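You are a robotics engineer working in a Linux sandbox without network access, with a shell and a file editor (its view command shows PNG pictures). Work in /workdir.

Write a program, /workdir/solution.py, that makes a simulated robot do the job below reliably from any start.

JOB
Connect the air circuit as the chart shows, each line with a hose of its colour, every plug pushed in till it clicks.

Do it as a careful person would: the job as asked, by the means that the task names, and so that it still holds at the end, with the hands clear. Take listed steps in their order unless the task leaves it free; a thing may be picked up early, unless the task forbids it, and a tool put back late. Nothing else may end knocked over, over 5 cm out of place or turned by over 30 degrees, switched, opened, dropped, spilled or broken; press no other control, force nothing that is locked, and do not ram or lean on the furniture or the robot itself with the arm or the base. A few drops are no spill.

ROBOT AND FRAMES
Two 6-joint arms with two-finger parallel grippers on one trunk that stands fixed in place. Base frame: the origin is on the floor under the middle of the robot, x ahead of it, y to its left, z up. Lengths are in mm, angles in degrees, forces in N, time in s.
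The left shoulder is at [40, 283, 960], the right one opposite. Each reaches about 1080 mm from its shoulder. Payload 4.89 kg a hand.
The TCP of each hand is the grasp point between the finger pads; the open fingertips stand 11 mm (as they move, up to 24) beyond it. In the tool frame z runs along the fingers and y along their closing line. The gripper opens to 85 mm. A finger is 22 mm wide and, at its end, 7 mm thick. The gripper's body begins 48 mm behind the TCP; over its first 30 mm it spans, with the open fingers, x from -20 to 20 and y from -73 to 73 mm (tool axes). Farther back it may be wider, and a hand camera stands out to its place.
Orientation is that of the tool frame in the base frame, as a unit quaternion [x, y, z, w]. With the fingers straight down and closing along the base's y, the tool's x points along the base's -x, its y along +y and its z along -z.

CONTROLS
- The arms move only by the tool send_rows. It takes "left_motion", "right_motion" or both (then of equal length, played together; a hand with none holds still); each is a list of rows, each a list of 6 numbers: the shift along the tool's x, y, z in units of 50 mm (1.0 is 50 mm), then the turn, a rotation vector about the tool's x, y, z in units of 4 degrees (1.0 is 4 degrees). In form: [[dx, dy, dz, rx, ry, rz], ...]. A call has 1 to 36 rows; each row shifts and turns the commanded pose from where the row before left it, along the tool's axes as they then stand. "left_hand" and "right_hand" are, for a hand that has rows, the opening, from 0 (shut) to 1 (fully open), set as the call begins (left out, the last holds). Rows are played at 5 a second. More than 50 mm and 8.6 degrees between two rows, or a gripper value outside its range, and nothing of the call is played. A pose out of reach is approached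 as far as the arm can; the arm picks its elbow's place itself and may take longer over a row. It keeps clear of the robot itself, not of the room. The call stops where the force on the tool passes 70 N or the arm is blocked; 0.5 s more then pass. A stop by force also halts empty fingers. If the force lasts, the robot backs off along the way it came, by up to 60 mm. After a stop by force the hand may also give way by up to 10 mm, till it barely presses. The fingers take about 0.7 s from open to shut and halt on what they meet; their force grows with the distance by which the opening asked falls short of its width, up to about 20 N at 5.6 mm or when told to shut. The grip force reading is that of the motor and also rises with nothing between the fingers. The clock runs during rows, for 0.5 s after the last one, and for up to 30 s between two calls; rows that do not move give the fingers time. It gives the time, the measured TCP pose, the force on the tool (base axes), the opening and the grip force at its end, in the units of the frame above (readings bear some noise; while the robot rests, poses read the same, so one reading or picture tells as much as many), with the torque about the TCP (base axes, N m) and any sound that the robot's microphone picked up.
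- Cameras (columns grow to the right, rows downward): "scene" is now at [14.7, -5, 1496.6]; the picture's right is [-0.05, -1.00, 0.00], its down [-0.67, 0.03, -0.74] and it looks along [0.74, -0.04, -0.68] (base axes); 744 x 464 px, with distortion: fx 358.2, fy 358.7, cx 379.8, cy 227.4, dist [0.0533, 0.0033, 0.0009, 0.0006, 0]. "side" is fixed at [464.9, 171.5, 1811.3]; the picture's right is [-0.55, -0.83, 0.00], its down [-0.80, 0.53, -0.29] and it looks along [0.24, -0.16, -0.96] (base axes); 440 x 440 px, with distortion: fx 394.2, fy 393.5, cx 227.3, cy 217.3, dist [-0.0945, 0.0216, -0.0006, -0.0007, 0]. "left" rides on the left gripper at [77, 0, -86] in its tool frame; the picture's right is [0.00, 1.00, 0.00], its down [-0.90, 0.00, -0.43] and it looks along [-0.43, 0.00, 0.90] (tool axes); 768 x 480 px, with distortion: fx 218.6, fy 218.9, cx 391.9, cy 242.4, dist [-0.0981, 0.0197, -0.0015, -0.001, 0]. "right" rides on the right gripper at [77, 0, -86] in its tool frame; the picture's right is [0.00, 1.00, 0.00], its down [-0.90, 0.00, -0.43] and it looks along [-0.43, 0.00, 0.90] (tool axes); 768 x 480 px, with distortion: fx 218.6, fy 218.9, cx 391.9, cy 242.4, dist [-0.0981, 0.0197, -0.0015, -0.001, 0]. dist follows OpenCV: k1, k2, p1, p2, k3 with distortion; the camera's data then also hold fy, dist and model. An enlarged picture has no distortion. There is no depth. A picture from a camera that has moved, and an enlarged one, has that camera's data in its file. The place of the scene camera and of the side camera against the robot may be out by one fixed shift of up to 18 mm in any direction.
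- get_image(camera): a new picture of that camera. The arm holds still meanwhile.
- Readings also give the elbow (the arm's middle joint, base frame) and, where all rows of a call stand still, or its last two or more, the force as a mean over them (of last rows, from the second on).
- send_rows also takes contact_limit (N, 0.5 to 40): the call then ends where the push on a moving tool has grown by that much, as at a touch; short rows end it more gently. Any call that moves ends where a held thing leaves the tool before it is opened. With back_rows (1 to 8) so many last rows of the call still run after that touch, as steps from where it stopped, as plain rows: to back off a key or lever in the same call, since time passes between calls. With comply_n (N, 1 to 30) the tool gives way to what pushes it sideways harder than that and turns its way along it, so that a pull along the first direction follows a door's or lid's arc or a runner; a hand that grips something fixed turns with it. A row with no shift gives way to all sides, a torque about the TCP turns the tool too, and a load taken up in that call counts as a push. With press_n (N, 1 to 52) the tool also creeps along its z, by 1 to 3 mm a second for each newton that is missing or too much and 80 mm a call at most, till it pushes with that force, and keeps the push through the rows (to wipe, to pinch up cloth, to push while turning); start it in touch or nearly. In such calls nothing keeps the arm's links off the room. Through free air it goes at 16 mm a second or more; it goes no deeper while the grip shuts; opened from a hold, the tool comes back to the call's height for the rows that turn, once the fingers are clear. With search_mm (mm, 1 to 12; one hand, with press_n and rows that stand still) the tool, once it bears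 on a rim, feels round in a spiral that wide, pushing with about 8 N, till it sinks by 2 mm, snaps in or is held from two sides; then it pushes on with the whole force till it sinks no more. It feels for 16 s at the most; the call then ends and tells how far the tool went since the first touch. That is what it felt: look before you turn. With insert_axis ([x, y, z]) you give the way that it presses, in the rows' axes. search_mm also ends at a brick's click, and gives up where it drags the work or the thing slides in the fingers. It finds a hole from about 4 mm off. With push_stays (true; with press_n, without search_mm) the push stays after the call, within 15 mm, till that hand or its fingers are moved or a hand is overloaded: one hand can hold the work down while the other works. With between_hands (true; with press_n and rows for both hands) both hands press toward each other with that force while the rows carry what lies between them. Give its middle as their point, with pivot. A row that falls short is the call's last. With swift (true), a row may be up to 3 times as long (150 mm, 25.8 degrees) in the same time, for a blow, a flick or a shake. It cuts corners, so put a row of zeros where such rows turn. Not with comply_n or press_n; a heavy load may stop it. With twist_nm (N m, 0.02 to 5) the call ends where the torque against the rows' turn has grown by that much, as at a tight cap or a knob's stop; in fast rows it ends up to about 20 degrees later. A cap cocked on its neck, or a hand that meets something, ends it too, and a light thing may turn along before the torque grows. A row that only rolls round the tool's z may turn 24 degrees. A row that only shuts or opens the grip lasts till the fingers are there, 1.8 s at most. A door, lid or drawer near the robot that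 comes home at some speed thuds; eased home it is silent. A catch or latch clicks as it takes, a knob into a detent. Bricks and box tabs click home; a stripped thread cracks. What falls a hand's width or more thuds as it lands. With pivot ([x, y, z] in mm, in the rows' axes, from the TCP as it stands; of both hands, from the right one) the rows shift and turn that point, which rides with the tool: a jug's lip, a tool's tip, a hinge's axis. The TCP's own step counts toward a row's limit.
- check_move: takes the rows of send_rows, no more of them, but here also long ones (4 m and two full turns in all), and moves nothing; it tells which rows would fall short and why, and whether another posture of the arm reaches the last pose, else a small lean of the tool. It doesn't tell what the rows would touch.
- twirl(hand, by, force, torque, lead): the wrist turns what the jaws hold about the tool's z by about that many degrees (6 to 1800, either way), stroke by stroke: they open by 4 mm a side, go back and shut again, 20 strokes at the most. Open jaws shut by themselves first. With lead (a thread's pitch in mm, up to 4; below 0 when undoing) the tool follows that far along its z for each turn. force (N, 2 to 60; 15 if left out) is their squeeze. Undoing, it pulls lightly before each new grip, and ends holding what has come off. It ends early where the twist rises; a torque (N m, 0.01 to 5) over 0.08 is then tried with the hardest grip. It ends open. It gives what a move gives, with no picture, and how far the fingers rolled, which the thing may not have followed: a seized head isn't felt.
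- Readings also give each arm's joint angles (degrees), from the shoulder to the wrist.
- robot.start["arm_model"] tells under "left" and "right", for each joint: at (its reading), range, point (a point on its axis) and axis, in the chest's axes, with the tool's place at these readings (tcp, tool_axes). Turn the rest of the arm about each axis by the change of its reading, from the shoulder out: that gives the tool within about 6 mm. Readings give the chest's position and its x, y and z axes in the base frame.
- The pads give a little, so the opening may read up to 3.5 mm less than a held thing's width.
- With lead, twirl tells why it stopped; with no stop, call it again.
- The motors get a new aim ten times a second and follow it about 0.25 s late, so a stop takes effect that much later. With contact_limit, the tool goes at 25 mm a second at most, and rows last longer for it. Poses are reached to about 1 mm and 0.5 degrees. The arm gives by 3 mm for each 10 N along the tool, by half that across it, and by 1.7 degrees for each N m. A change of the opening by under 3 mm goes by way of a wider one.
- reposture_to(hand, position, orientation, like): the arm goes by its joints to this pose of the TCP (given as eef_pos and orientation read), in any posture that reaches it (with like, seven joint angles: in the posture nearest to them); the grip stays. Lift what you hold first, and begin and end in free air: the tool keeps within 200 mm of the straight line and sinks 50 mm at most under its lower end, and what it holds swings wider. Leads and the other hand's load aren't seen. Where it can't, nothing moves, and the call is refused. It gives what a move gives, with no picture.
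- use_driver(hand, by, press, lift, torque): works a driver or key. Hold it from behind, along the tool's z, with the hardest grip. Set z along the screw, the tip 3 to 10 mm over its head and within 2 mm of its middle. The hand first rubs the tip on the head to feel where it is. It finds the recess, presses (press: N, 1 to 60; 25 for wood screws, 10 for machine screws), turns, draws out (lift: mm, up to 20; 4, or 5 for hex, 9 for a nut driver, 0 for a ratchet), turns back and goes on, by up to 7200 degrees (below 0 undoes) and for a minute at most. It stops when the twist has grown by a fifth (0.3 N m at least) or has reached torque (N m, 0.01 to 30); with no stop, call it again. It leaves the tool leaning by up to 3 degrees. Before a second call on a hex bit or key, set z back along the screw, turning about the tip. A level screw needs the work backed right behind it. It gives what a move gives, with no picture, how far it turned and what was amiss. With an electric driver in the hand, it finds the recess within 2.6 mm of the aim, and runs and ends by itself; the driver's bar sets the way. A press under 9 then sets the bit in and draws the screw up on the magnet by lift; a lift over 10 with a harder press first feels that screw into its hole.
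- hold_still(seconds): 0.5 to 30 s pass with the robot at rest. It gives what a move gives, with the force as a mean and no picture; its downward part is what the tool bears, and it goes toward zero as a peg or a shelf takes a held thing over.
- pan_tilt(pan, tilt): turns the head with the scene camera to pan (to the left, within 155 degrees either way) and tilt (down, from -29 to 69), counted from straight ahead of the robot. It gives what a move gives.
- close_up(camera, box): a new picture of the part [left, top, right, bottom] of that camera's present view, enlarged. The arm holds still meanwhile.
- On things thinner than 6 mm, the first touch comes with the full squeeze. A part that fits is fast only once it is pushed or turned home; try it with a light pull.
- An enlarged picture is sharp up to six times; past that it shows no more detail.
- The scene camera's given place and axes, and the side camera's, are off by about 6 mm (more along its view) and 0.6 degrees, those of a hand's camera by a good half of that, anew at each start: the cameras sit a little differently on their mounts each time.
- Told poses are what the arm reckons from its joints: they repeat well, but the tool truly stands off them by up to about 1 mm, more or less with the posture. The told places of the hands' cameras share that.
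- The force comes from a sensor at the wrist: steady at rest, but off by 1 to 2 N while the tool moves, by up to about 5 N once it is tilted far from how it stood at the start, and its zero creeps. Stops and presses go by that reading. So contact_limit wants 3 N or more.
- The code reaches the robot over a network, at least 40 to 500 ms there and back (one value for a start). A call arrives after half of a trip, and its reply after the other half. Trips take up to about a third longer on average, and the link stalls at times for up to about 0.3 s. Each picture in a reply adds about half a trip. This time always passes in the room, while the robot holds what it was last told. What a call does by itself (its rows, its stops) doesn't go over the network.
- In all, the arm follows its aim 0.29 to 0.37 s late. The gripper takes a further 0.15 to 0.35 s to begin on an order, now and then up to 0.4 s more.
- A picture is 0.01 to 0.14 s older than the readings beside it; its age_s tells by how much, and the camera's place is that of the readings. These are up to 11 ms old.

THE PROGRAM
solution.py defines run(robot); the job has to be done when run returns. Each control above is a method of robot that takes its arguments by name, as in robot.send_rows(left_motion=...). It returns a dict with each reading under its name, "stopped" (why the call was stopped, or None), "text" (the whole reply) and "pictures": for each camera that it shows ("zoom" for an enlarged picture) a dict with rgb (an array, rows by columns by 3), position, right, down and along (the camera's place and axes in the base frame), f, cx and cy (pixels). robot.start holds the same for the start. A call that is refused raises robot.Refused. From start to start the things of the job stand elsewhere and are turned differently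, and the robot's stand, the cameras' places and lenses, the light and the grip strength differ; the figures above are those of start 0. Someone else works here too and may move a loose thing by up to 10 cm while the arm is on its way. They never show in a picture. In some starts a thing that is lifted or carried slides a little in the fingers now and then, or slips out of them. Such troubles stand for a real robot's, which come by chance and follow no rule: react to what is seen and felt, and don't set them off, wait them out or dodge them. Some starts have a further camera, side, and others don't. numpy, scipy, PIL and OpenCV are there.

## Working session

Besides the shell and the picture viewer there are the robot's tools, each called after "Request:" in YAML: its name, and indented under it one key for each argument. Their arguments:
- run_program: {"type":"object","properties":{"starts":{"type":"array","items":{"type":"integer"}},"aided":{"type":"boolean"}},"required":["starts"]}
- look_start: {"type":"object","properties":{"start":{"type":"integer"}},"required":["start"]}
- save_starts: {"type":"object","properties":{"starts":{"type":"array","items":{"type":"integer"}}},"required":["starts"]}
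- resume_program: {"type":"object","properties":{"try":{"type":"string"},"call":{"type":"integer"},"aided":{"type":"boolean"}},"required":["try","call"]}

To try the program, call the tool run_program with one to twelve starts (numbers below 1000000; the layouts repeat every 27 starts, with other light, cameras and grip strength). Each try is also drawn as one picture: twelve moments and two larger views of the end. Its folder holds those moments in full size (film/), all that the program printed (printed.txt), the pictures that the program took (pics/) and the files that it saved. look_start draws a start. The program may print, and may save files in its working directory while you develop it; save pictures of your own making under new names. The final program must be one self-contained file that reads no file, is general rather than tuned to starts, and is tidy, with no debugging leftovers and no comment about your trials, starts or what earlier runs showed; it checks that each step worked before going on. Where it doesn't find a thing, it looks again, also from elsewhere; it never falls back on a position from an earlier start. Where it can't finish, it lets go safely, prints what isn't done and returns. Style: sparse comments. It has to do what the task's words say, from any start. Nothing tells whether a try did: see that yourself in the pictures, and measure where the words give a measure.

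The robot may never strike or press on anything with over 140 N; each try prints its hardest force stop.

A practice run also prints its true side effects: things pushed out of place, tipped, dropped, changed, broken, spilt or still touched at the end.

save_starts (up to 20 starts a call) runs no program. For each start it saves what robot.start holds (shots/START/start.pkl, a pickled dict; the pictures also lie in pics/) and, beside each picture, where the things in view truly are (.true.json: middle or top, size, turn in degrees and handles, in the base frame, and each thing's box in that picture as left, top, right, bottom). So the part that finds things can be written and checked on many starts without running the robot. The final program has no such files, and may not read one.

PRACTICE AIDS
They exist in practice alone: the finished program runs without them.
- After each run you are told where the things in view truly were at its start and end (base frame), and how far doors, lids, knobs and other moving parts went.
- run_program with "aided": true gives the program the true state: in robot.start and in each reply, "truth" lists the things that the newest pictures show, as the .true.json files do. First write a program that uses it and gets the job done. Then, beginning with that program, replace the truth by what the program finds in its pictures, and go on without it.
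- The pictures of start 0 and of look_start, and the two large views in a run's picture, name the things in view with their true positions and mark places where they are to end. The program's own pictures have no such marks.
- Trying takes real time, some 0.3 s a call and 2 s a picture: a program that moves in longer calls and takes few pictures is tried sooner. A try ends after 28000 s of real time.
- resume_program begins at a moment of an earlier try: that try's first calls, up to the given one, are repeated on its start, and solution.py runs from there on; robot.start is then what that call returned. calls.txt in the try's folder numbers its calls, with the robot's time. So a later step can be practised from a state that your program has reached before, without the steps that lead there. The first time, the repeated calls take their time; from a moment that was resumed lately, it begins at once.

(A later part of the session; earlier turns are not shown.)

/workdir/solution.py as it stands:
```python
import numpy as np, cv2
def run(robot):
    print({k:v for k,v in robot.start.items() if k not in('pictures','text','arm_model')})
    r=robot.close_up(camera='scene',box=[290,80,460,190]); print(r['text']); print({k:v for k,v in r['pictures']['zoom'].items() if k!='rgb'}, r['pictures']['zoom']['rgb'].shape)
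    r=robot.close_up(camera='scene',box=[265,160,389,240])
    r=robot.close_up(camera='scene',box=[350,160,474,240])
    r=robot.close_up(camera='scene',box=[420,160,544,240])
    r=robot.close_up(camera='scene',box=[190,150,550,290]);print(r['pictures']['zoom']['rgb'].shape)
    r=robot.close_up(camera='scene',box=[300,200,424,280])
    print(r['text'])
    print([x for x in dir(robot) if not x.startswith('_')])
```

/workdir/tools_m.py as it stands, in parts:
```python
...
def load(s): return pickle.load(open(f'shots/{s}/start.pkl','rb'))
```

```bash
cd /workdir && ls -R runs/004_start0; cat runs/004_start0/calls.txt; head -c 1500 runs/004_start0/printed.txt; python3 -c "
import cv2,glob,numpy as np
fs=sorted(glob.glob('runs/004_start0/pics/*zoom*.png'));print(fs)
ims=[cv2.resize(cv2.imread(f),(744,470)) for f in fs]
cv2.imwrite('v/a.png',np.vstack([np.hstack(ims[i*2:i*2+2]) for i in range(3)]))"
```

```text
runs/004_start0:
calls.txt
film
film.png
pics
printed.txt
solution.py

runs/004_start0/film:
00_0s.png
01_0s.png
02_0s.png
03_0s.png
04_0s.png
05_0s.png
06_4s.png
07_4s.png
08_4s.png
09_4s.png
10_4s.png
11_4s.png

runs/004_start0/pics:
000_left.json
000_left.png
000_right.json
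000_right.png
000_scene.json
000_scene.png
000_side.json
000_side.png
001_zoom.json
001_zoom.png
002_zoom.json
002_zoom.png
003_zoom.json
003_zoom.png
004_zoom.json
004_zoom.png
005_zoom.json
005_zoom.png
006_zoom.json
006_zoom.png
1 0.3 s close_up
2 0.9 s close_up
3 1.5 s close_up
4 2.1 s close_up
5 2.7 s close_up
6 3.3 s close_up
{'stopped': None, 'time': 0.0, 'left_eef_pos': [516.6, 217.8, 1103.1], 'left_orientation': [0.001, 1.0, 0.0, 0.0], 'left_force': [0.0, 0.0, 0.0], 'left_wrist_torque': [0.0, 0.0, 0.0], 'left_gripper_width': 85.3, 'left_finger_force': 0.1, 'left_joint angles': [8.3, -1.2, 0.0, 97.1, 95.8, 90.0, 8.3], 'left_elbow': [50.1, 414.0, 1385.0], 'right_eef_pos': [517.9, -214.8, 1096.1], 'right_orientation': [0.002, 1.0, 0.001, 0.001], 'right_force': [0.0, 0.0, 0.0], 'right_wrist_torque': [0.0, 0.0, 0.0], 'right_gripper_width': 85.3, 'right_finger_force': 0.0, 'right_joint angles': [8.6, -0.8, 0.0, 97.7, 96.9, 89.9, 8.8], 'right_elbow': [53.0, -413.9, 1385.3], 'chest position': [-0.0, -0.0, 959.9], 'chest axes': [[1.0, -0.0004, 0.0], [0.0004, 1.0, 0.0], [0.0, 0.0, 1.0]], 'head pan, tilt': [-2.8, 42.5], 'truth': [{'name': 'air hose', 'centre': [772.0, -179.0, 744.0], 'corners': [[726.0, -322.0, 748.0], [817.0, -36.0, 747.0], [817.0, -36.0, 747.0], [726.0, -322.0, 748.0]], 'top_z': 749.0}, {'name': 'hose plug', 'centre': [825.0, -13.0, 747.0], 'size': [15.0, 14.0, 49.0], 'yaw': -19.0, 'tilt': 90, 'foot_top_z': [740.0, 754.0]}, {'name': 'hose plug', 'centre': [719.0, -344.0, 747.0], 'size': [15.0, 14.0, 49.0], 'yaw': 163.0, 'tilt': 88, 'foot_top_z': [740.0, 755.0]}, {'name': 'air hose', 'centre': [768.0, 283.0, 745.0], 'corners': [[736.0, 137.0, 748.0], [778.0, 432.0, 747.0], [778.0, 432.0, 747.0], [736.0, 137.0, 748.0]], 'top_z': 748.0}, {'name': 'hose plug',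 'centre': [778.0, 455.0, 747.0['runs/004_start0/pics/001_zoom.png', 'runs/004_start0/pics/002_zoom.png', 'runs/004_start0/pics/003_zoom.png', 'runs/004_start0/pics/004_zoom.png', 'runs/004_start0/pics/005_zoom.png', 'runs/004_start0/pics/006_zoom.png']
```

View /workdir/v/a.png

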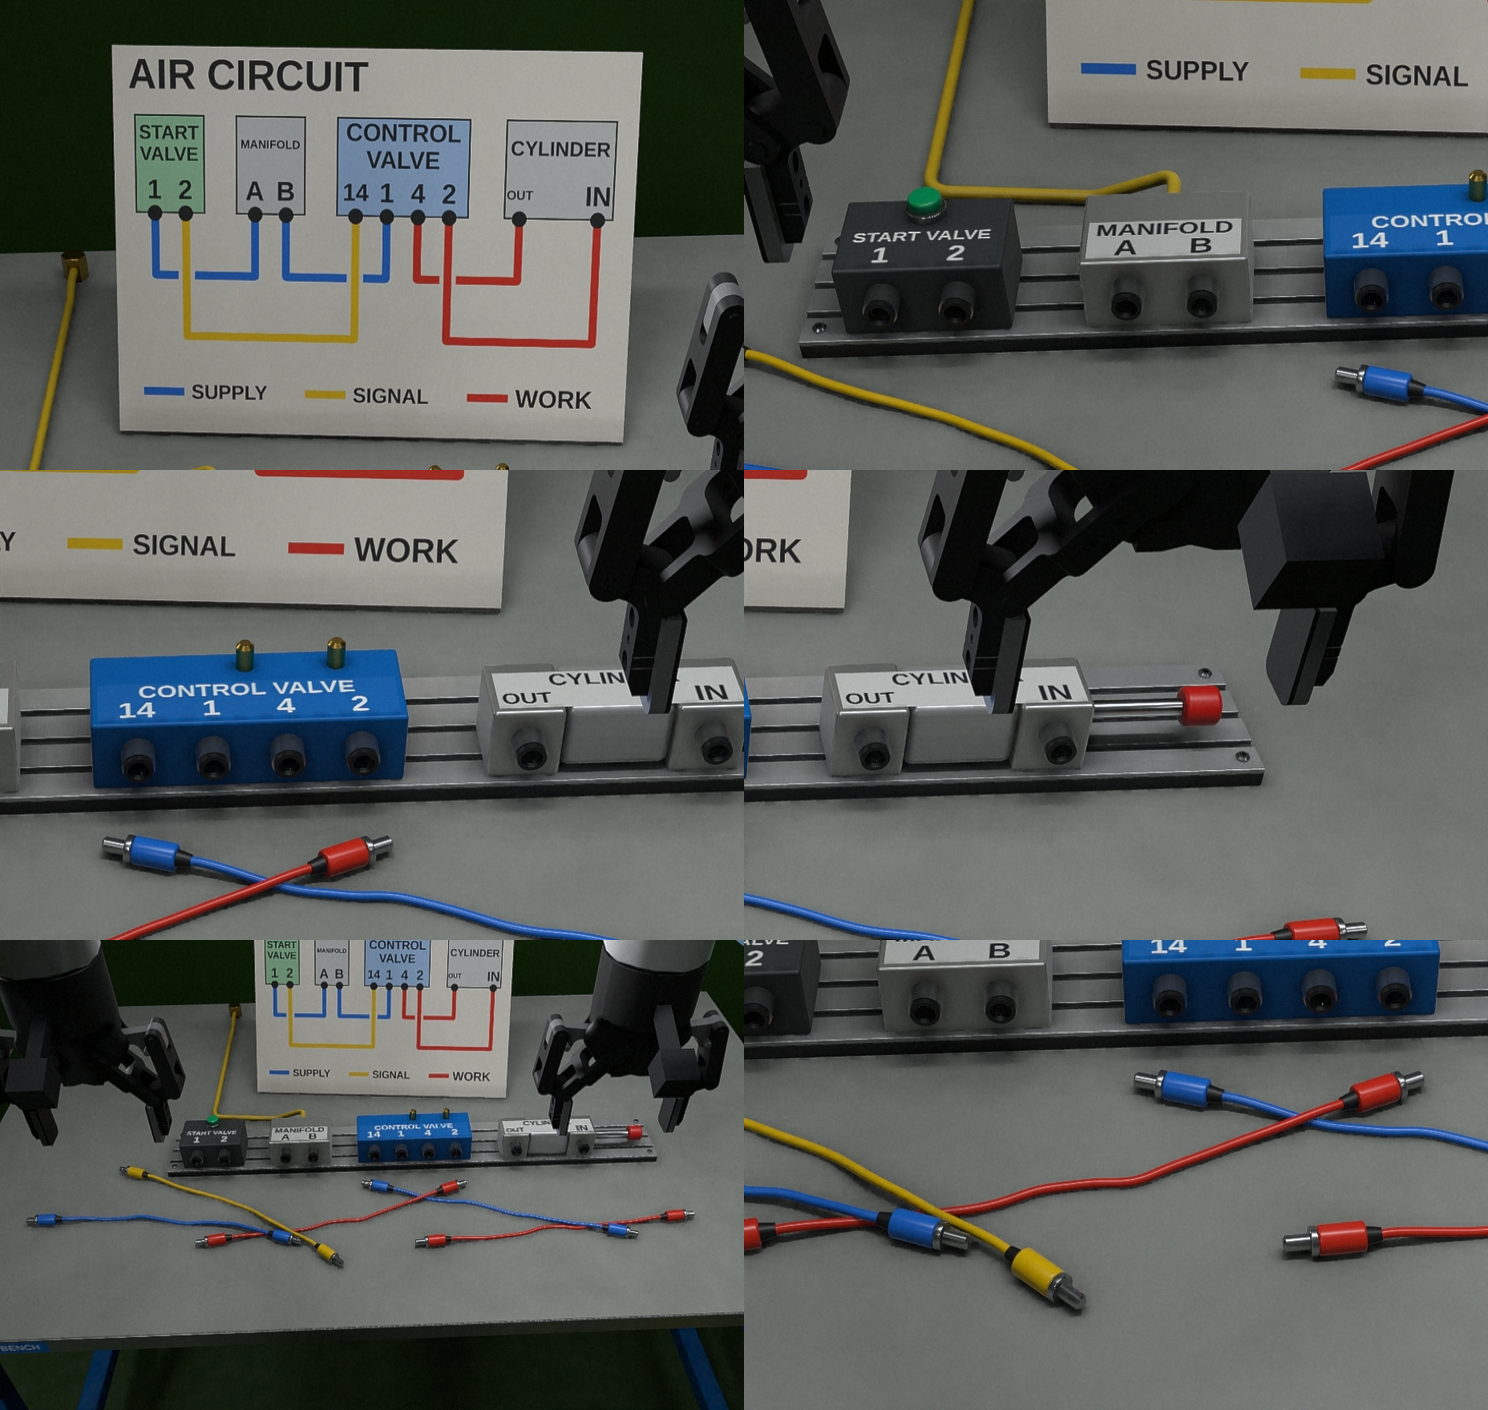

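```bash
cd /workdir && python3 -c "
import json,numpy as np
A=[]
for s in range(27):
    t=json.load(open(f'shots/{s}/pics/000_side.true.json'))['things']
    t2=json.load(open(f'shots/{s}/pics/000_scene.true.json'))['things']
    if len(t2)>len(t): t=t2
    P=np.array([x['centre']+[x['yaw'],x['tilt']] for x in t if x['name']=='hose plug'])
    H=[x for x in t if x['name']=='air hose']
    L=[int(max(np.linalg.norm(np.array(a)-np.array(b)) for a in h['corners'] for b in h['corners'])) for h in H]
    print(s,len(P),set(x['name'] for x in t)-{'hose plug','air hose'},P[:,:3].min(0),P[:,:3].max(0),L,P[:,4].min(), sorted(int((y+90)%180-90) for y in P[:,3])[::len(P)-1])
"
```

```text
0 10 set() [ 694. -432.  747.] [872. 455. 748.] [300, 297, 298, 298, 300] 88.0 [-42, 23]
1 10 set() [ 621. -409.  747.] [833. 443. 747.] [300, 297, 300, 299, 299] 88.0 [-12, 15]
2 10 set() [ 618. -469.  747.] [873. 439. 747.] [299, 300, 300, 300, 300] 90.0 [-10, 8]
3 10 set() [ 642. -452.  747.] [889. 483. 749.] [299, 299, 300, 286, 300] 90.0 [-12, 39]
4 10 set() [ 670. -415.  747.] [877. 406. 747.] [300, 299, 300, 299, 300] 90.0 [-5, 13]
5 10 set() [ 600. -538.  747.] [826. 323. 748.] [299, 299, 300, 300, 299] 87.0 [-20, 2]
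6 10 set() [ 672. -576.  747.] [885. 295. 747.] [300, 300, 300, 300, 300] 90.0 [-7, 9]
7 10 set() [ 667. -553.  747.] [837. 407. 747.] [300, 299, 299, 299, 300] 89.0 [-14, 11]
8 10 set() [ 608. -479.  747.] [805. 452. 747.] [300, 300, 300, 299, 300] 90.0 [1, 17]
9 10 set() [ 611. -458.  747.] [868. 495. 747.] [299, 300, 300, 300, 299] 89.0 [-10, 12]
10 10 set() [ 629. -451.  747.] [834. 517. 748.] [298, 300, 299, 299, 297] 87.0 [-13, 23]
11 10 set() [ 623. -382.  747.] [827. 593. 747.] [300, 300, 292, 296, 299] 89.0 [-9, 45]
12 10 set() [ 606. -457.  747.] [830. 442. 747.] [300, 300, 300, 300, 299] 90.0 [-13, 20]
13 10 set() [ 615. -335.  747.] [873. 579. 747.] [300, 300, 299, 298, 300] 90.0 [-22, 14]
14 10 set() [ 650. -392.  747.] [802. 482. 747.] [299, 299, 299, 300, 287] 88.0 [-39, 8]
15 10 set() [ 653. -413.  747.] [841. 484. 747.] [299, 299, 299, 300, 299] 90.0 [-14, 8]
16 10 set() [ 625. -454.  747.] [832. 387. 747.] [300, 300, 299, 300, 300] 90.0 [-14, 4]
17 10 set() [ 625. -409.  747.] [857. 433. 747.] [300, 300, 300, 299, 300] 90.0 [-13, 0]
18 10 set() [ 634. -438.  747.] [837. 478. 747.] [300, 299, 300, 300, 300] 90.0 [-5, 16]
19 10 set() [ 630. -436.  747.] [849. 454. 748.] [296, 300, 297, 300, 299] 88.0 [-37, 13]
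20 10 set() [ 617. -346.  747.] [872. 543. 747.] [300, 299, 299, 299, 300] 90.0 [-8, 2]
21 10 set() [ 687. -343.  747.] [828. 543. 748.] [300, 299, 300, 299, 299] 87.0 [-25, 17]
22 10 set() [ 642. -503.  747.] [875. 399. 747.] [300, 300, 299, 299, 300] 90.0 [-18, 13]
23 10 set() [ 628. -428.  747.] [811. 523. 748.] [299, 299, 299, 300, 300] 89.0 [-3, 17]
24 10 set() [ 663. -502.  747.] [895. 358. 747.] [299, 300, 300, 300, 300] 90.0 [-9, 21]
25 10 set() [ 663. -469.  747.] [884. 417. 748.] [299, 300, 300, 300, 300] 87.0 [-20, 16]
26 10 set() [ 619. -487.  747.] [822. 412. 748.] [300, 299, 300, 300, 297] 87.0 [-30, 14]
```

```bash
mkdir -p /workdir/dev && cd /workdir && cat > dev/base.py <<'E'
import numpy as np, cv2, pickle, json
from scipy.spatial.transform import Rotation as Rot
np.set_printoptions(precision=1,suppress=True,linewidth=160)
UP=np.array([0,0,1.])
def unit(v):
    v=np.asarray(v,float); return v/np.linalg.norm(v)
def tool_R(yaw,tilt,roll=0):
    t=np.radians(tilt)
    R0=np.array([[-np.cos(t),0,np.sin(t)],[0,1,0],[-np.sin(t),0,-np.cos(t)]])
    return Rot.from_euler('z',yaw,degrees=True).as_matrix()@Rot.from_euler('x',roll,degrees=True).as_matrix()@R0
def project(c,P):
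    P=np.atleast_2d(P)-c['position']
    x=P@c['right']/(P@c['along']); y=P@c['down']/(P@c['along'])
    if 'dist' in c:
        k1,k2,p1,p2,_=c['dist']; r2=x*x+y*y; g=1+k1*r2+k2*r2*r2
        x,y=x*g+2*p1*x*y+p2*(r2+2*x*x), y*g+p1*(r2+2*y*y)+2*p2*x*y
    return np.c_[c['cx']+c['f']*x,c['cy']+c.get('fy',c['f'])*y]
def ray(c,uv):
    uv=np.atleast_2d(np.asarray(uv,float))
    if 'dist' in c:
        K=np.array([[c['f'],0,c['cx']],[0,c['fy'],c['cy']],[0,0,1]])
        n=cv2.undistortPoints(uv.reshape(-1,1,2),K,np.array(c['dist'])).reshape(-1,2)
    else: n=(uv-[c['cx'],c['cy']])/c['f']
    return n[:,:1]*c['right']+n[:,1:]*c['down']+c['along']
def on_plane(c,uv,z):
    d=ray(c,uv); return c['position']+d*((z-c['position'][2])/d[:,2:3])
def loadpic(f):
    c=json.load(open(f[:-4]+'.json')); c={k:(np.array(v) if isinstance(v,list) else v) for k,v in c.items()}
    c['rgb']=cv2.imread(f)[:,:,::-1].copy(); return c
class Bot:
    def __init__(s,robot):
        s.r=robot; s.last=robot.start
    def call(s,name,**k):
        r=getattr(s.r,name)(**k)
        if 'left_eef_pos' in r: s.last=r
        return r
    def pose(s,h):
        return np.array(s.last[h+'_eef_pos']),Rot.from_quat(s.last[h+'_orientation']).as_matrix()
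    def rows(s,p,R,p1,R1,step=40,turn=8):
        w=Rot.from_matrix(R.T@R1).as_rotvec()
        n=int(max(1,np.ceil(np.linalg.norm(p1-p)/step),np.ceil(np.degrees(np.linalg.norm(w))/turn)))
        out=[]
        for i in range(n):
            Ri=R@Rot.from_rotvec(w*i/n).as_matrix()
            out.append(list(Ri.T@(p1-p)/n/50)+list(np.degrees(w)/n/4))
        return [[float(x) for x in r] for r in out]
    def path(s,h,wps,opening=None,step=40,turn=8,still=0,**k):
        p,R=s.pose(h); rows=[]
        for p1,R1 in wps:
            p1=np.array(p1,float)
            rows+=s.rows(p,R,p1,R1,step,turn); p,R=p1,R1
        rows+=[[0]*6]*still
        if opening is not None: k[h+'_hand']=opening/85
        for i in range(0,len(rows),36):
            r=s.call('send_rows',**{h+'_motion':rows[i:i+36]},**k)
            if r['stopped']: break
        s.show(h,r)
        return r
    def show(s,h,r):
        p,R=s.pose(h)
        print(f"t{r['time']:.1f}",h,p,'F',r[h+'_force'],'T',r[h+'_wrist_torque'],'w',r[h+'_gripper_width'],'ff',r[h+'_finger_force'],'j',r[h+'_joint angles'],r['stopped'],{k:v for k,v in r.items() if 'sound' in k or 'mic' in k})
    def go(s,h,p,R,**k): return s.path(h,[(p,R)],**k)
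    def grip(s,h,opening,n=4):
        r=s.call('send_rows',**{h+'_motion':[[0]*6]*n,h+'_hand':opening/85}); s.show(h,r); return r
    def pic(s,cam): return s.call('get_image',camera=cam)['pictures'][cam]
    def zoom(s,cam,box): return s.call('close_up',camera=cam,box=[int(b) for b in box])['pictures']['zoom']
E
python3 -c "
from dev.base import *
c=loadpic('runs/004_start0/pics/005_zoom.png')
for uv in [(198,218),(225,218),(286,216),(313,216),(374,213),(401,213),(428,212),(455,211),(515,209),(583,208)]:
    print(on_plane(c,(uv[0],uv[1]*462/470),770))
"
cat dev/base.py > solution.py; cat >> solution.py <<'E'
def run(robot):
    b=Bot(robot)
    r=b.go('left',[760,230,860],tool_R(0,20),opening=30); print(r['text']); print(r.keys())
    b.pic('left'); b.zoom('left',[264,160,520,320])
    b.go('left',[820,200,830],tool_R(0,20))
    b.pic('left'); b.zoom('left',[264,160,520,320])
    b.go('left',[820,50,830],tool_R(0,20),opening=85)
    b.pic('left'); b.zoom('left',[264,160,520,320])
    b.go('left',[700,200,900],tool_R(90,0),opening=14)
    c=b.pic('scene'); u=project(c,b.pose('left')[0])[0]
    b.zoom('scene',[u[0]-100,u[1]-90,u[0]+100,u[1]+35])
    b.go('left',[700,200,900],tool_R(0,0),opening=14)
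    b.zoom('scene',[u[0]-100,u[1]-90,u[0]+100,u[1]+35])
    b.pic('left'); b.zoom('left',[264,220,520,380])
E
```

```text
[[892.8 243.4 770. ]]
[[890.8 202.8 770. ]]
[[890.9 111.4 770. ]]
[[888.8  70.7 770. ]]
[[891.2 -21.4 770. ]]
[[889.2 -62.3 770. ]]
[[ 889.5 -103.3  770. ]]
[[ 889.8 -144.5  770. ]]
[[ 890.  -236.4  770. ]]
[[ 887.1 -340.5  770. ]]
```

Request:
run_program:
  starts: [0]

```text
start 0: the program ran to its end; ended at 20 s after 16 calls; force stops 0; side effects: none; picture: runs/005_start0/film.png
truly, at the start (base frame, mm): air hose middle [772.0, -179.0, 744.0]; hose plug middle [825.0, -13.0, 747.0], turned -19.0 degrees; hose plug middle [719.0, -344.0, 747.0], turned 163.0 degrees; air hose middle [768.0, 283.0, 745.0]; hose plug middle [778.0, 455.0, 747.0], turned 1.0 degrees; hose plug middle [728.0, 115.0, 748.0], turned 158.0 degrees; air hose middle [794.0, 195.0, 745.0]; hose plug middle [872.0, 350.0, 747.0], turned -21.0 degrees; hose plug middle [694.0, 55.0, 747.0], turned 138.0 degrees; air hose middle [763.0, 43.0, 744.0]; hose plug middle [728.0, 213.0, 747.0], turned 10.0 degrees; hose plug middle [817.0, -121.0, 747.0], turned -157.0 degrees; air hose middle [730.0, -259.0, 744.0]; hose plug middle [713.0, -86.0, 747.0], turned 5.0 degrees; hose plug middle [745.0, -432.0, 747.0], turned -175.0 degrees
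truly, at the end (base frame, mm): air hose middle [772.0, -179.0, 744.0]; hose plug middle [825.0, -13.0, 747.0], turned -19.0 degrees; hose plug middle [719.0, -344.0, 747.0], turned 163.0 degrees; air hose middle [768.0, 283.0, 745.0]; hose plug middle [778.0, 455.0, 747.0], turned 1.0 degrees; hose plug middle [728.0, 115.0, 748.0], turned 158.0 degrees; air hose middle [794.0, 195.0, 745.0]; hose plug middle [872.0, 350.0, 747.0], turned -21.0 degrees; hose plug middle [694.0, 55.0, 747.0], turned 138.0 degrees; air hose middle [763.0, 43.0, 744.0]; hose plug middle [728.0, 213.0, 747.0], turned 10.0 degrees; hose plug middle [817.0, -121.0, 747.0], turned -157.0 degrees; air hose middle [730.0, -259.0, 744.0]; hose plug middle [713.0, -86.0, 747.0], turned 5.0 degrees; hose plug middle [745.0, -432.0, 747.0], turned -175.0 degrees
t2.7 left [760.2 230.6 859.8] F [-0.6, 0.8, 0.0] T [-0.12, -0.11, -0.05] w 30.2 ff 0.1 j [5.1, 34.6, 0.0, 96.1, 150.3, 91.7, 4.7] None {}
time: 2.7
left_eef_pos: [760.2, 230.6, 859.8]
left_orientation: [0.0, 0.985, 0.0, 0.171]
left_force: [-0.6, 0.8, 0.0]
left_wrist_torque: [-0.12, -0.11, -0.05]
left_gripper_width: 30.2
left_finger_force: 0.1
left_joint angles: [5.1, 34.6, 0.0, 96.1, 150.3, 91.7, 4.7]
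left_elbow: [300.0, 392.0, 1310.0]
right_eef_pos: [517.9, -214.8, 1096.1]
right_orientation: [0.002, 1.0, 0.001, 0.001]
right_force: [0.2, -0.7, 0.2]
right_wrist_torque: [0.09, 0.02, 0.0]
right_gripper_width: 85.3
right_finger_force: 0.1
right_joint angles: [8.6, -0.8, 0.0, 97.7, 97.0, 89.9, 8.8]
right_elbow: [53.0, -413.9, 1385.3]
left joints allow a turn about the tool's z of: [180.0, -170.0]
chest position: [0.1, -0.0, 959.9]
chest axes: [[1.0, 0.0, -0.0001], [0.0, 1.0, 0.0], [0.0001, 0.0, 1.0]]
head pan, tilt: [-2.8, 42.5]
dict_keys(['stopped', 'text', 'time', 'left_eef_pos', 'left_orientation', 'left_force', 'left_wrist_torque', 'left_gripper_width', 'left_finger_force', 'left_joint angles', 'left_elbow', 'right_eef_pos', 'right_orientation', 'right_force', 'right_wrist_torque', 'right_gripper_width', 'right_finger_force', 'right_joint angles', 'right_elbow', "left joints allow a turn about the tool's z of", 'chest position', 'chest axes', 'head pan, tilt', 'pictures'])
t5.4 left [820.  199.5 830.8] F [-0.6, 1.7, 0.3] T [-0.22, -0.09, -0.08] w 30.2 ff 0.0 j [7.2, 44.1, 0.0, 83.9, 148.1, 92.5, 6.7] None {}
t9.1 left [820.2  50.6 830.3] F [-0.4, 1.2, -0.4] T [-0.14, -0.08, -0.06] w 85.3 ff 0.0 j [18.6, 50.8, 0.0, 70.6, 140.8, 96.3, 17.5] None {}
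t13.7 left [699.3 199.8 900. ] F [0.2, 0.2, 0.4] T [-0.01, 0.01, -0.01] w 14.0 ff 0.0 j [7.5, 30.6, 0.0, 87.3, 118.0, 89.8, 97.6] None {}
t18.4 left [700.2 199.5 899.7] F [0.1, 0.2, 0.1] T [-0.01, 0.0, 0.01] w 14.0 ff 0.0 j [7.6, 30.8, 0.0, 87.1, 117.8, 90.0, 7.7] None {}
```

```bash
cd /workdir && cat > dev/mont.py <<'E'
import cv2,sys,glob,numpy as np,os
def mont(fs,out,cols=2,w=744):
    ims=[]
    for f in fs:
        im=cv2.imread(f) if isinstance(f,str) else f
        h=int(w*0.625); s=min(w/im.shape[1],h/im.shape[0])
        im=cv2.resize(im,None,fx=s,fy=s,interpolation=cv2.INTER_AREA); o=np.zeros((h,w,3),np.uint8); o[:im.shape[0],:im.shape[1]]=im[:h,:w]
        if isinstance(f,str): cv2.putText(o,os.path.basename(f)[:-4],(4,16),0,0.5,(0,255,255),1)
        ims.append(o)
    while len(ims)%cols: ims.append(ims[0]*0)
    cv2.imwrite(out,np.vstack([np.hstack(ims[i:i+cols]) for i in range(0,len(ims),cols)]))
if __name__=='__main__':
    mont(sys.argv[3:],'v/a.png',int(sys.argv[1]),int(sys.argv[2]))
E
ls runs/005_start0/pics/*.png; python3 dev/mont.py 2 744 runs/005_start0/pics/00[1-6]*.png; cp v/a.png v/b.png; python3 dev/mont.py 2 744 runs/005_start0/pics/00[89]*.png runs/005_start0/pics/01*.png
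```

```text
runs/005_start0/pics/000_left.png
runs/005_start0/pics/000_right.png
runs/005_start0/pics/000_scene.png
runs/005_start0/pics/000_side.png
runs/005_start0/pics/002_left.png
runs/005_start0/pics/003_zoom.png
runs/005_start0/pics/006_left.png
runs/005_start0/pics/007_zoom.png
runs/005_start0/pics/009_left.png
runs/005_start0/pics/010_zoom.png
runs/005_start0/pics/013_scene.png
runs/005_start0/pics/014_zoom.png
runs/005_start0/pics/016_zoom.png
runs/005_start0/pics/017_left.png
runs/005_start0/pics/019_zoom.png
```

View /workdir/v/b.png

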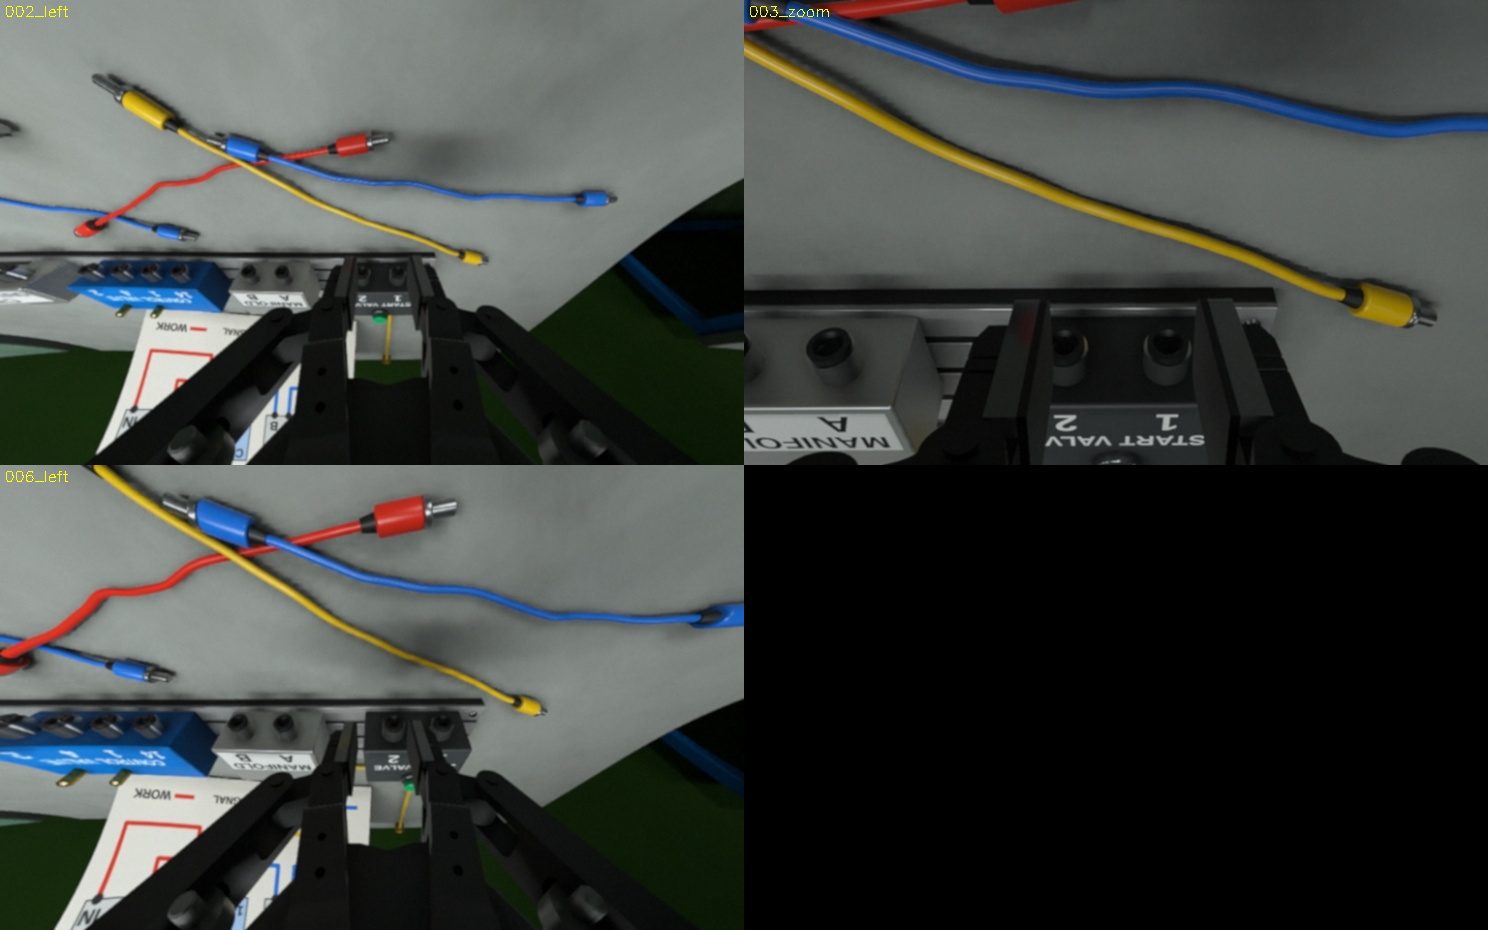

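View /workdir/v/a.png

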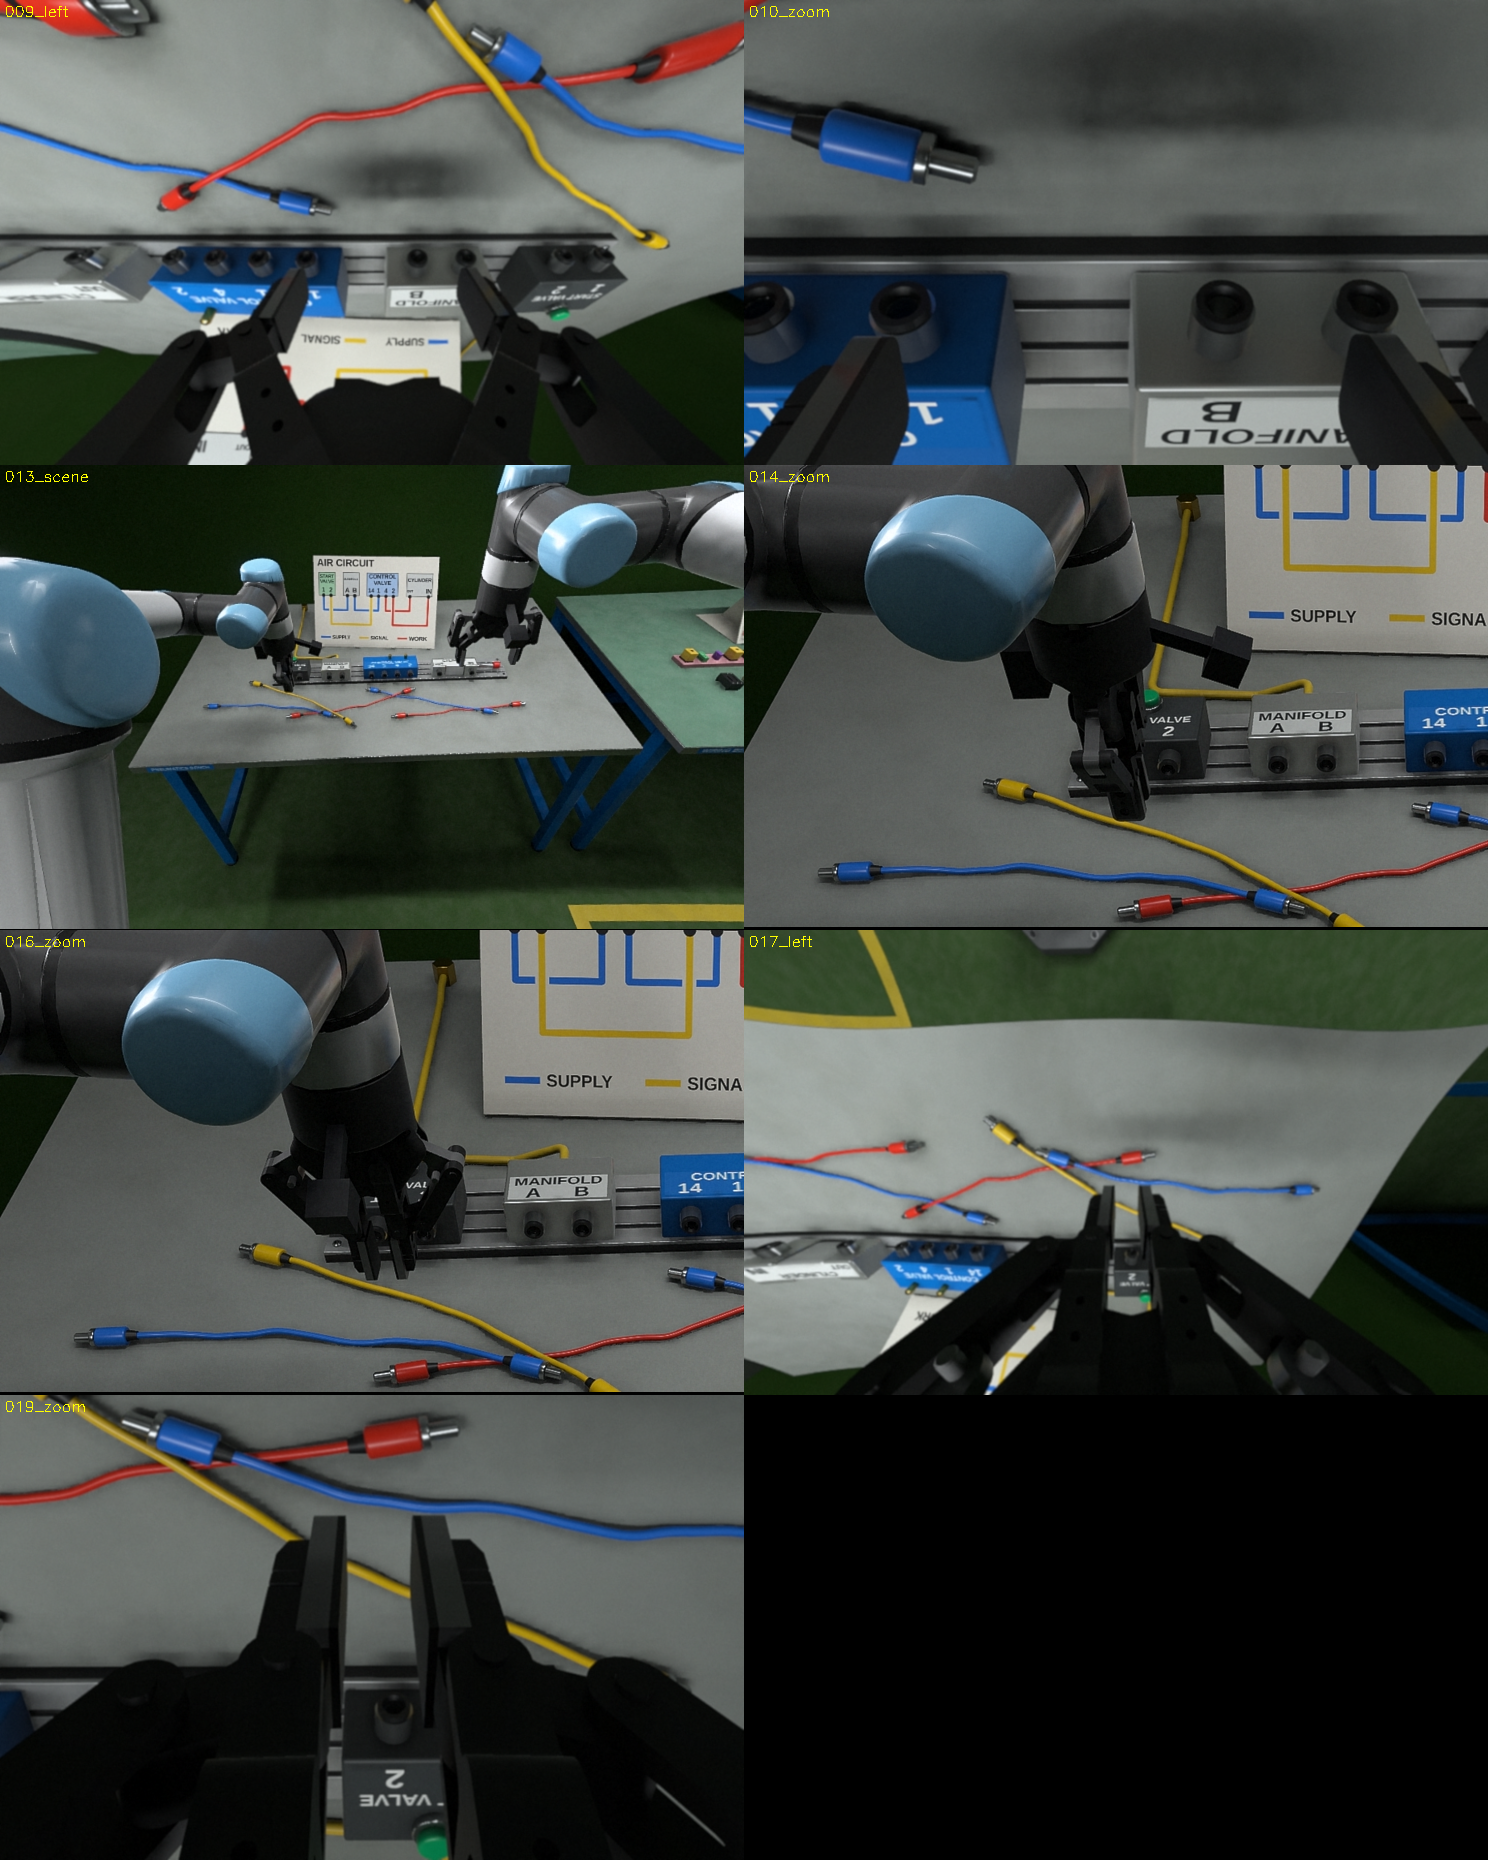

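```bash
cd /workdir && python3 -c "
import cv2,numpy as np
def crop(f,x0,y0,x1,y1,s,g=0.6):
    im=cv2.imread(f)[y0:y1,x0:x1]; im=(255*(im/255.)**g).astype(np.uint8)
    return cv2.resize(im,None,fx=s,fy=s,interpolation=cv2.INTER_CUBIC)
a=crop('runs/005_start0/pics/010_zoom.png',400,230,720,400,4)
b=crop('runs/005_start0/pics/010_zoom.png',0,70,320,220,4)
cv2.imwrite('v/a.png',np.vstack([a,b]))
print(cv2.imread('runs/005_start0/pics/010_zoom.png').shape)
"; cat runs/005_start0/pics/010_zoom.json
```

```text
(480, 768, 3)
{"position": [718.0, 51.1, 884.1], "right": [0.0011, 1.0, -0.0015], "down": [0.6961, 0.0003, 0.7178], "along": [0.7178, -0.0018, -0.6961], "f": 625.2, "cx": 382.6, "cy": 246.5, "age_s": 0.137}
```

View /workdir/v/a.png

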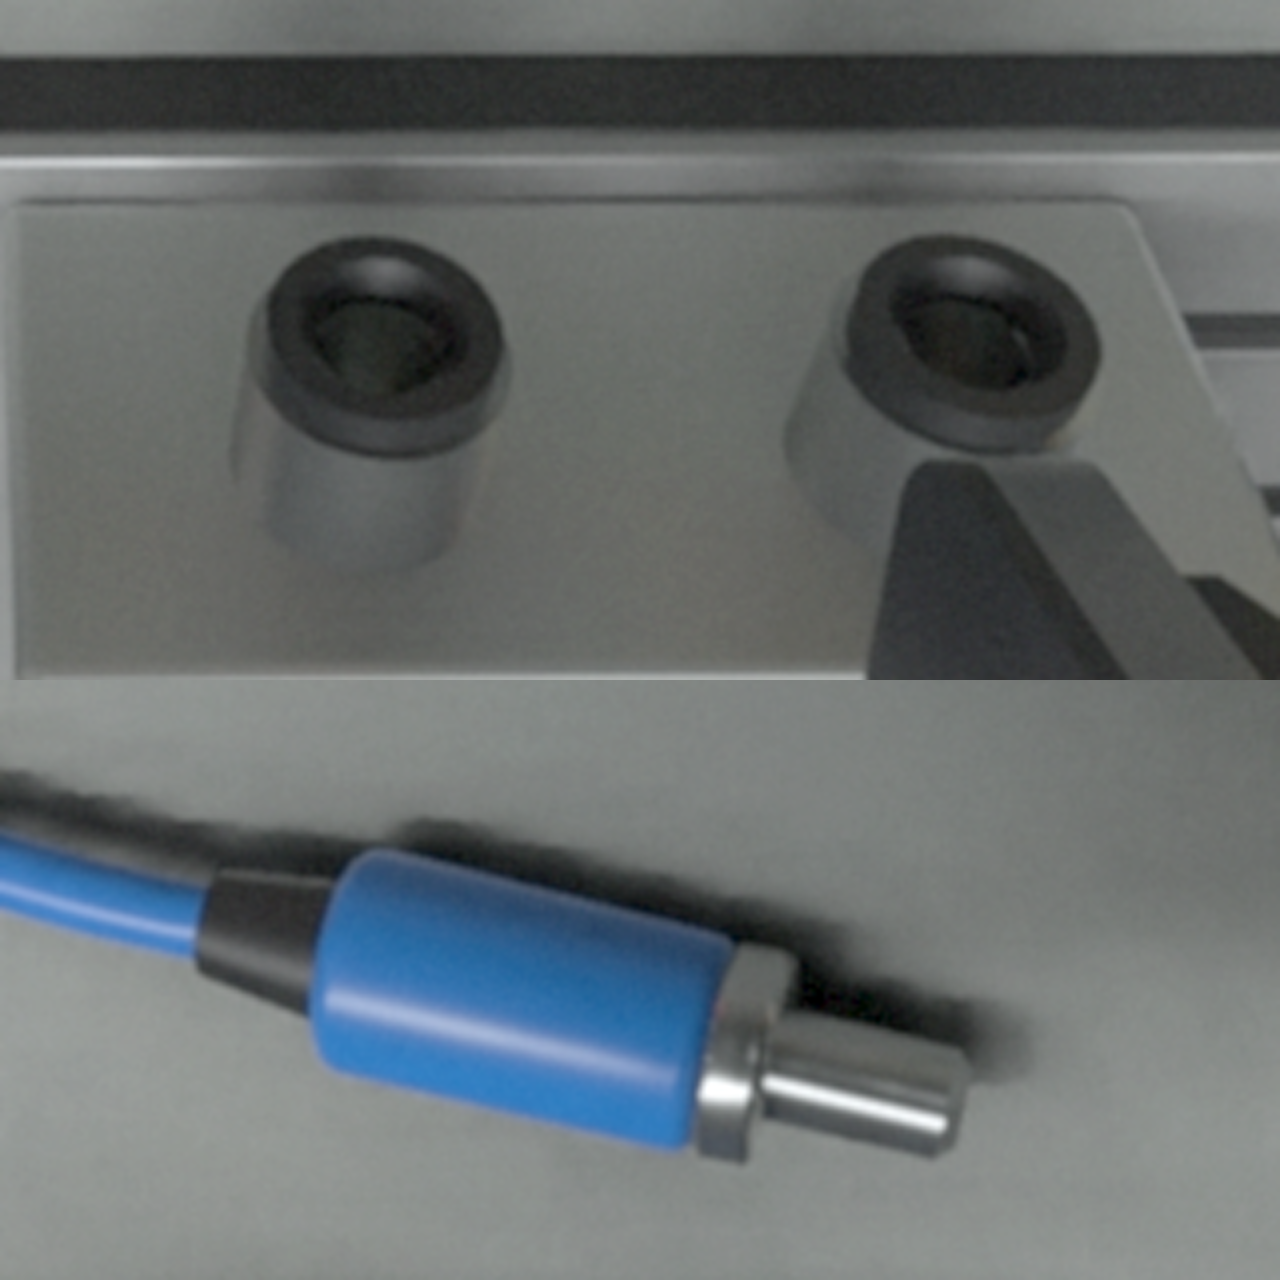

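```bash
cd /workdir && python3 -c "
from dev.base import *
def tri(obs):
    A=np.zeros((3,3));b=np.zeros(3)
    for c,uv in obs:
        d=unit(ray(c,uv)[0]);M=np.eye(3)-np.outer(d,d);A+=M;b+=M@c['position']
    P=np.linalg.solve(A,b); return P,[ (project(c,P)[0]-uv) for c,uv in obs]
L=lambda n:loadpic('runs/005_start0/pics/'+n+'.png')
c10,c3,c6,c14=L('010_zoom'),L('003_zoom'),L('006_left'),L('014_zoom')
k=768/744
print('A',tri([(c10,(400+976/4,230+326/4)),(c3,(85*k,346*k)),(c6,(284*k,(721-465)*k))]))
print('B',tri([(c10,(400+385/4,230+327/4)),(c6,(238*k,(721-465)*k))]))
for z in (765,770,775): print(z,on_plane(c10,[(400+976/4,230+326/4),(400+385/4,230+327/4),(400+267/4,230+327/4),(400+503/4,230+327/4)],z))
print(on_plane(c10,[(200/4,70+(920-680)/4),(335/4,70+(957-680)/4),(712/4,70+(1043-680)/4),(770/4,70+(1056-680)/4),(955/4,70+(1102-680)/4)],747))
"

```

```text
A (array([852. , 121.6, 779.4]), [array([0.6, 2. ]), array([ 1.4, -3.8]), array([-0.7,  1. ])])
B (array([852.1,  81.6, 778.8]), [array([0. , 0.2]), array([-0. , -0.1])])
765 [[869.4 130.8 765. ]
 [869.5  85.6 765. ]
 [869.5  76.6 765. ]
 [869.5  94.6 765. ]]
770 [[863.  127.5 770. ]
 [863.2  84.2 770. ]
 [863.2  75.5 770. ]
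 [863.2  92.8 770. ]]
775 [[856.7 124.1 775. ]
 [856.8  82.7 775. ]
 [856.8  74.4 775. ]
 [856.8  91.  775. ]]
[[815.2 -37.2 747. ]
 [818.1 -29.3 747. ]
 [825.4  -5.7 747. ]
 [826.5  -2.  747. ]
 [830.6  10.2 747. ]]
```

```bash
cd /workdir && cat >> dev/base.py <<'E'
    def plugs(s):
        r=s.call('get_image',camera='scene')
        return [(np.array(t['centre']),t['yaw']+90,t['tilt']) for t in r['truth'] if t['name']=='hose plug']
    def plug_near(s,p):
        return min(s.plugs(),key=lambda t:np.linalg.norm(t[0][:2]-np.array(p)[:2]))
    def zoom_at(s,cam,P,half=62):
        c=s.pic(cam); u=project(c,P)[0]; return s.zoom(cam,[u[0]-half,u[1]-half*.625,u[0]+half,u[1]+half*.625])
def hv(yaw): return np.array([np.cos(np.radians(yaw)),np.sin(np.radians(yaw)),0])
E
cat dev/base.py > solution.py; cat >> solution.py <<'E'
def run(robot):
    b=Bot(robot); h='left'; TILT=15; G=np.array([0,0,20.])
    b.go('right',[500,-400,1050],tool_R(0,0))
    c,yaw,_=b.plug_near([778,455])
    R=tool_R(yaw,TILT); s=c-4.5*hv(yaw); s[2]=747
    b.go(h,s-R@G+40*UP,R,opening=30)
    b.zoom(h,[328,170,456,250])
    b.go(h,s-R@G,R,step=10)
    b.zoom(h,[328,170,456,250])
    b.grip(h,0,5)
    b.zoom(h,[328,170,456,250])
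    b.go(h,s-R@G+60*UP,R,step=15)
    b.zoom(h,[328,170,456,250]); print(b.plug_near(s))
    port=np.array([852,251.5,780.]); R=tool_R(0,TILT)
    b.path(h,[(port-[100,0,-30]-R@G,R),(port-[29+10,0,0]-R@G,R)],step=20)
    b.zoom(h,[328,170,456,250]); print(b.plug_near(port))
    b.zoom_at('scene',port-[60,60,0],100)
    for i in range(14):
        r=b.go(h,port-[29+4-i*2,0,0]-R@G,R,still=2)
        if i in(0,3,6): b.zoom(h,[328,170,456,250])
        if 'click' in r['text']: print(r['text']); 
        if r['left_force'][0]<-30: break
    b.zoom(h,[328,170,456,250]); print(b.plug_near(port))
    b.grip(h,28)
    p,R=b.pose(h); b.go(h,p+80*UP,R)
    b.pic(h)
    b.go(h,[550,400,1000],R)
    b.zoom_at('scene',port-[60,60,0],100)
    print(b.plugs())
E
```

```text
(no output)
```

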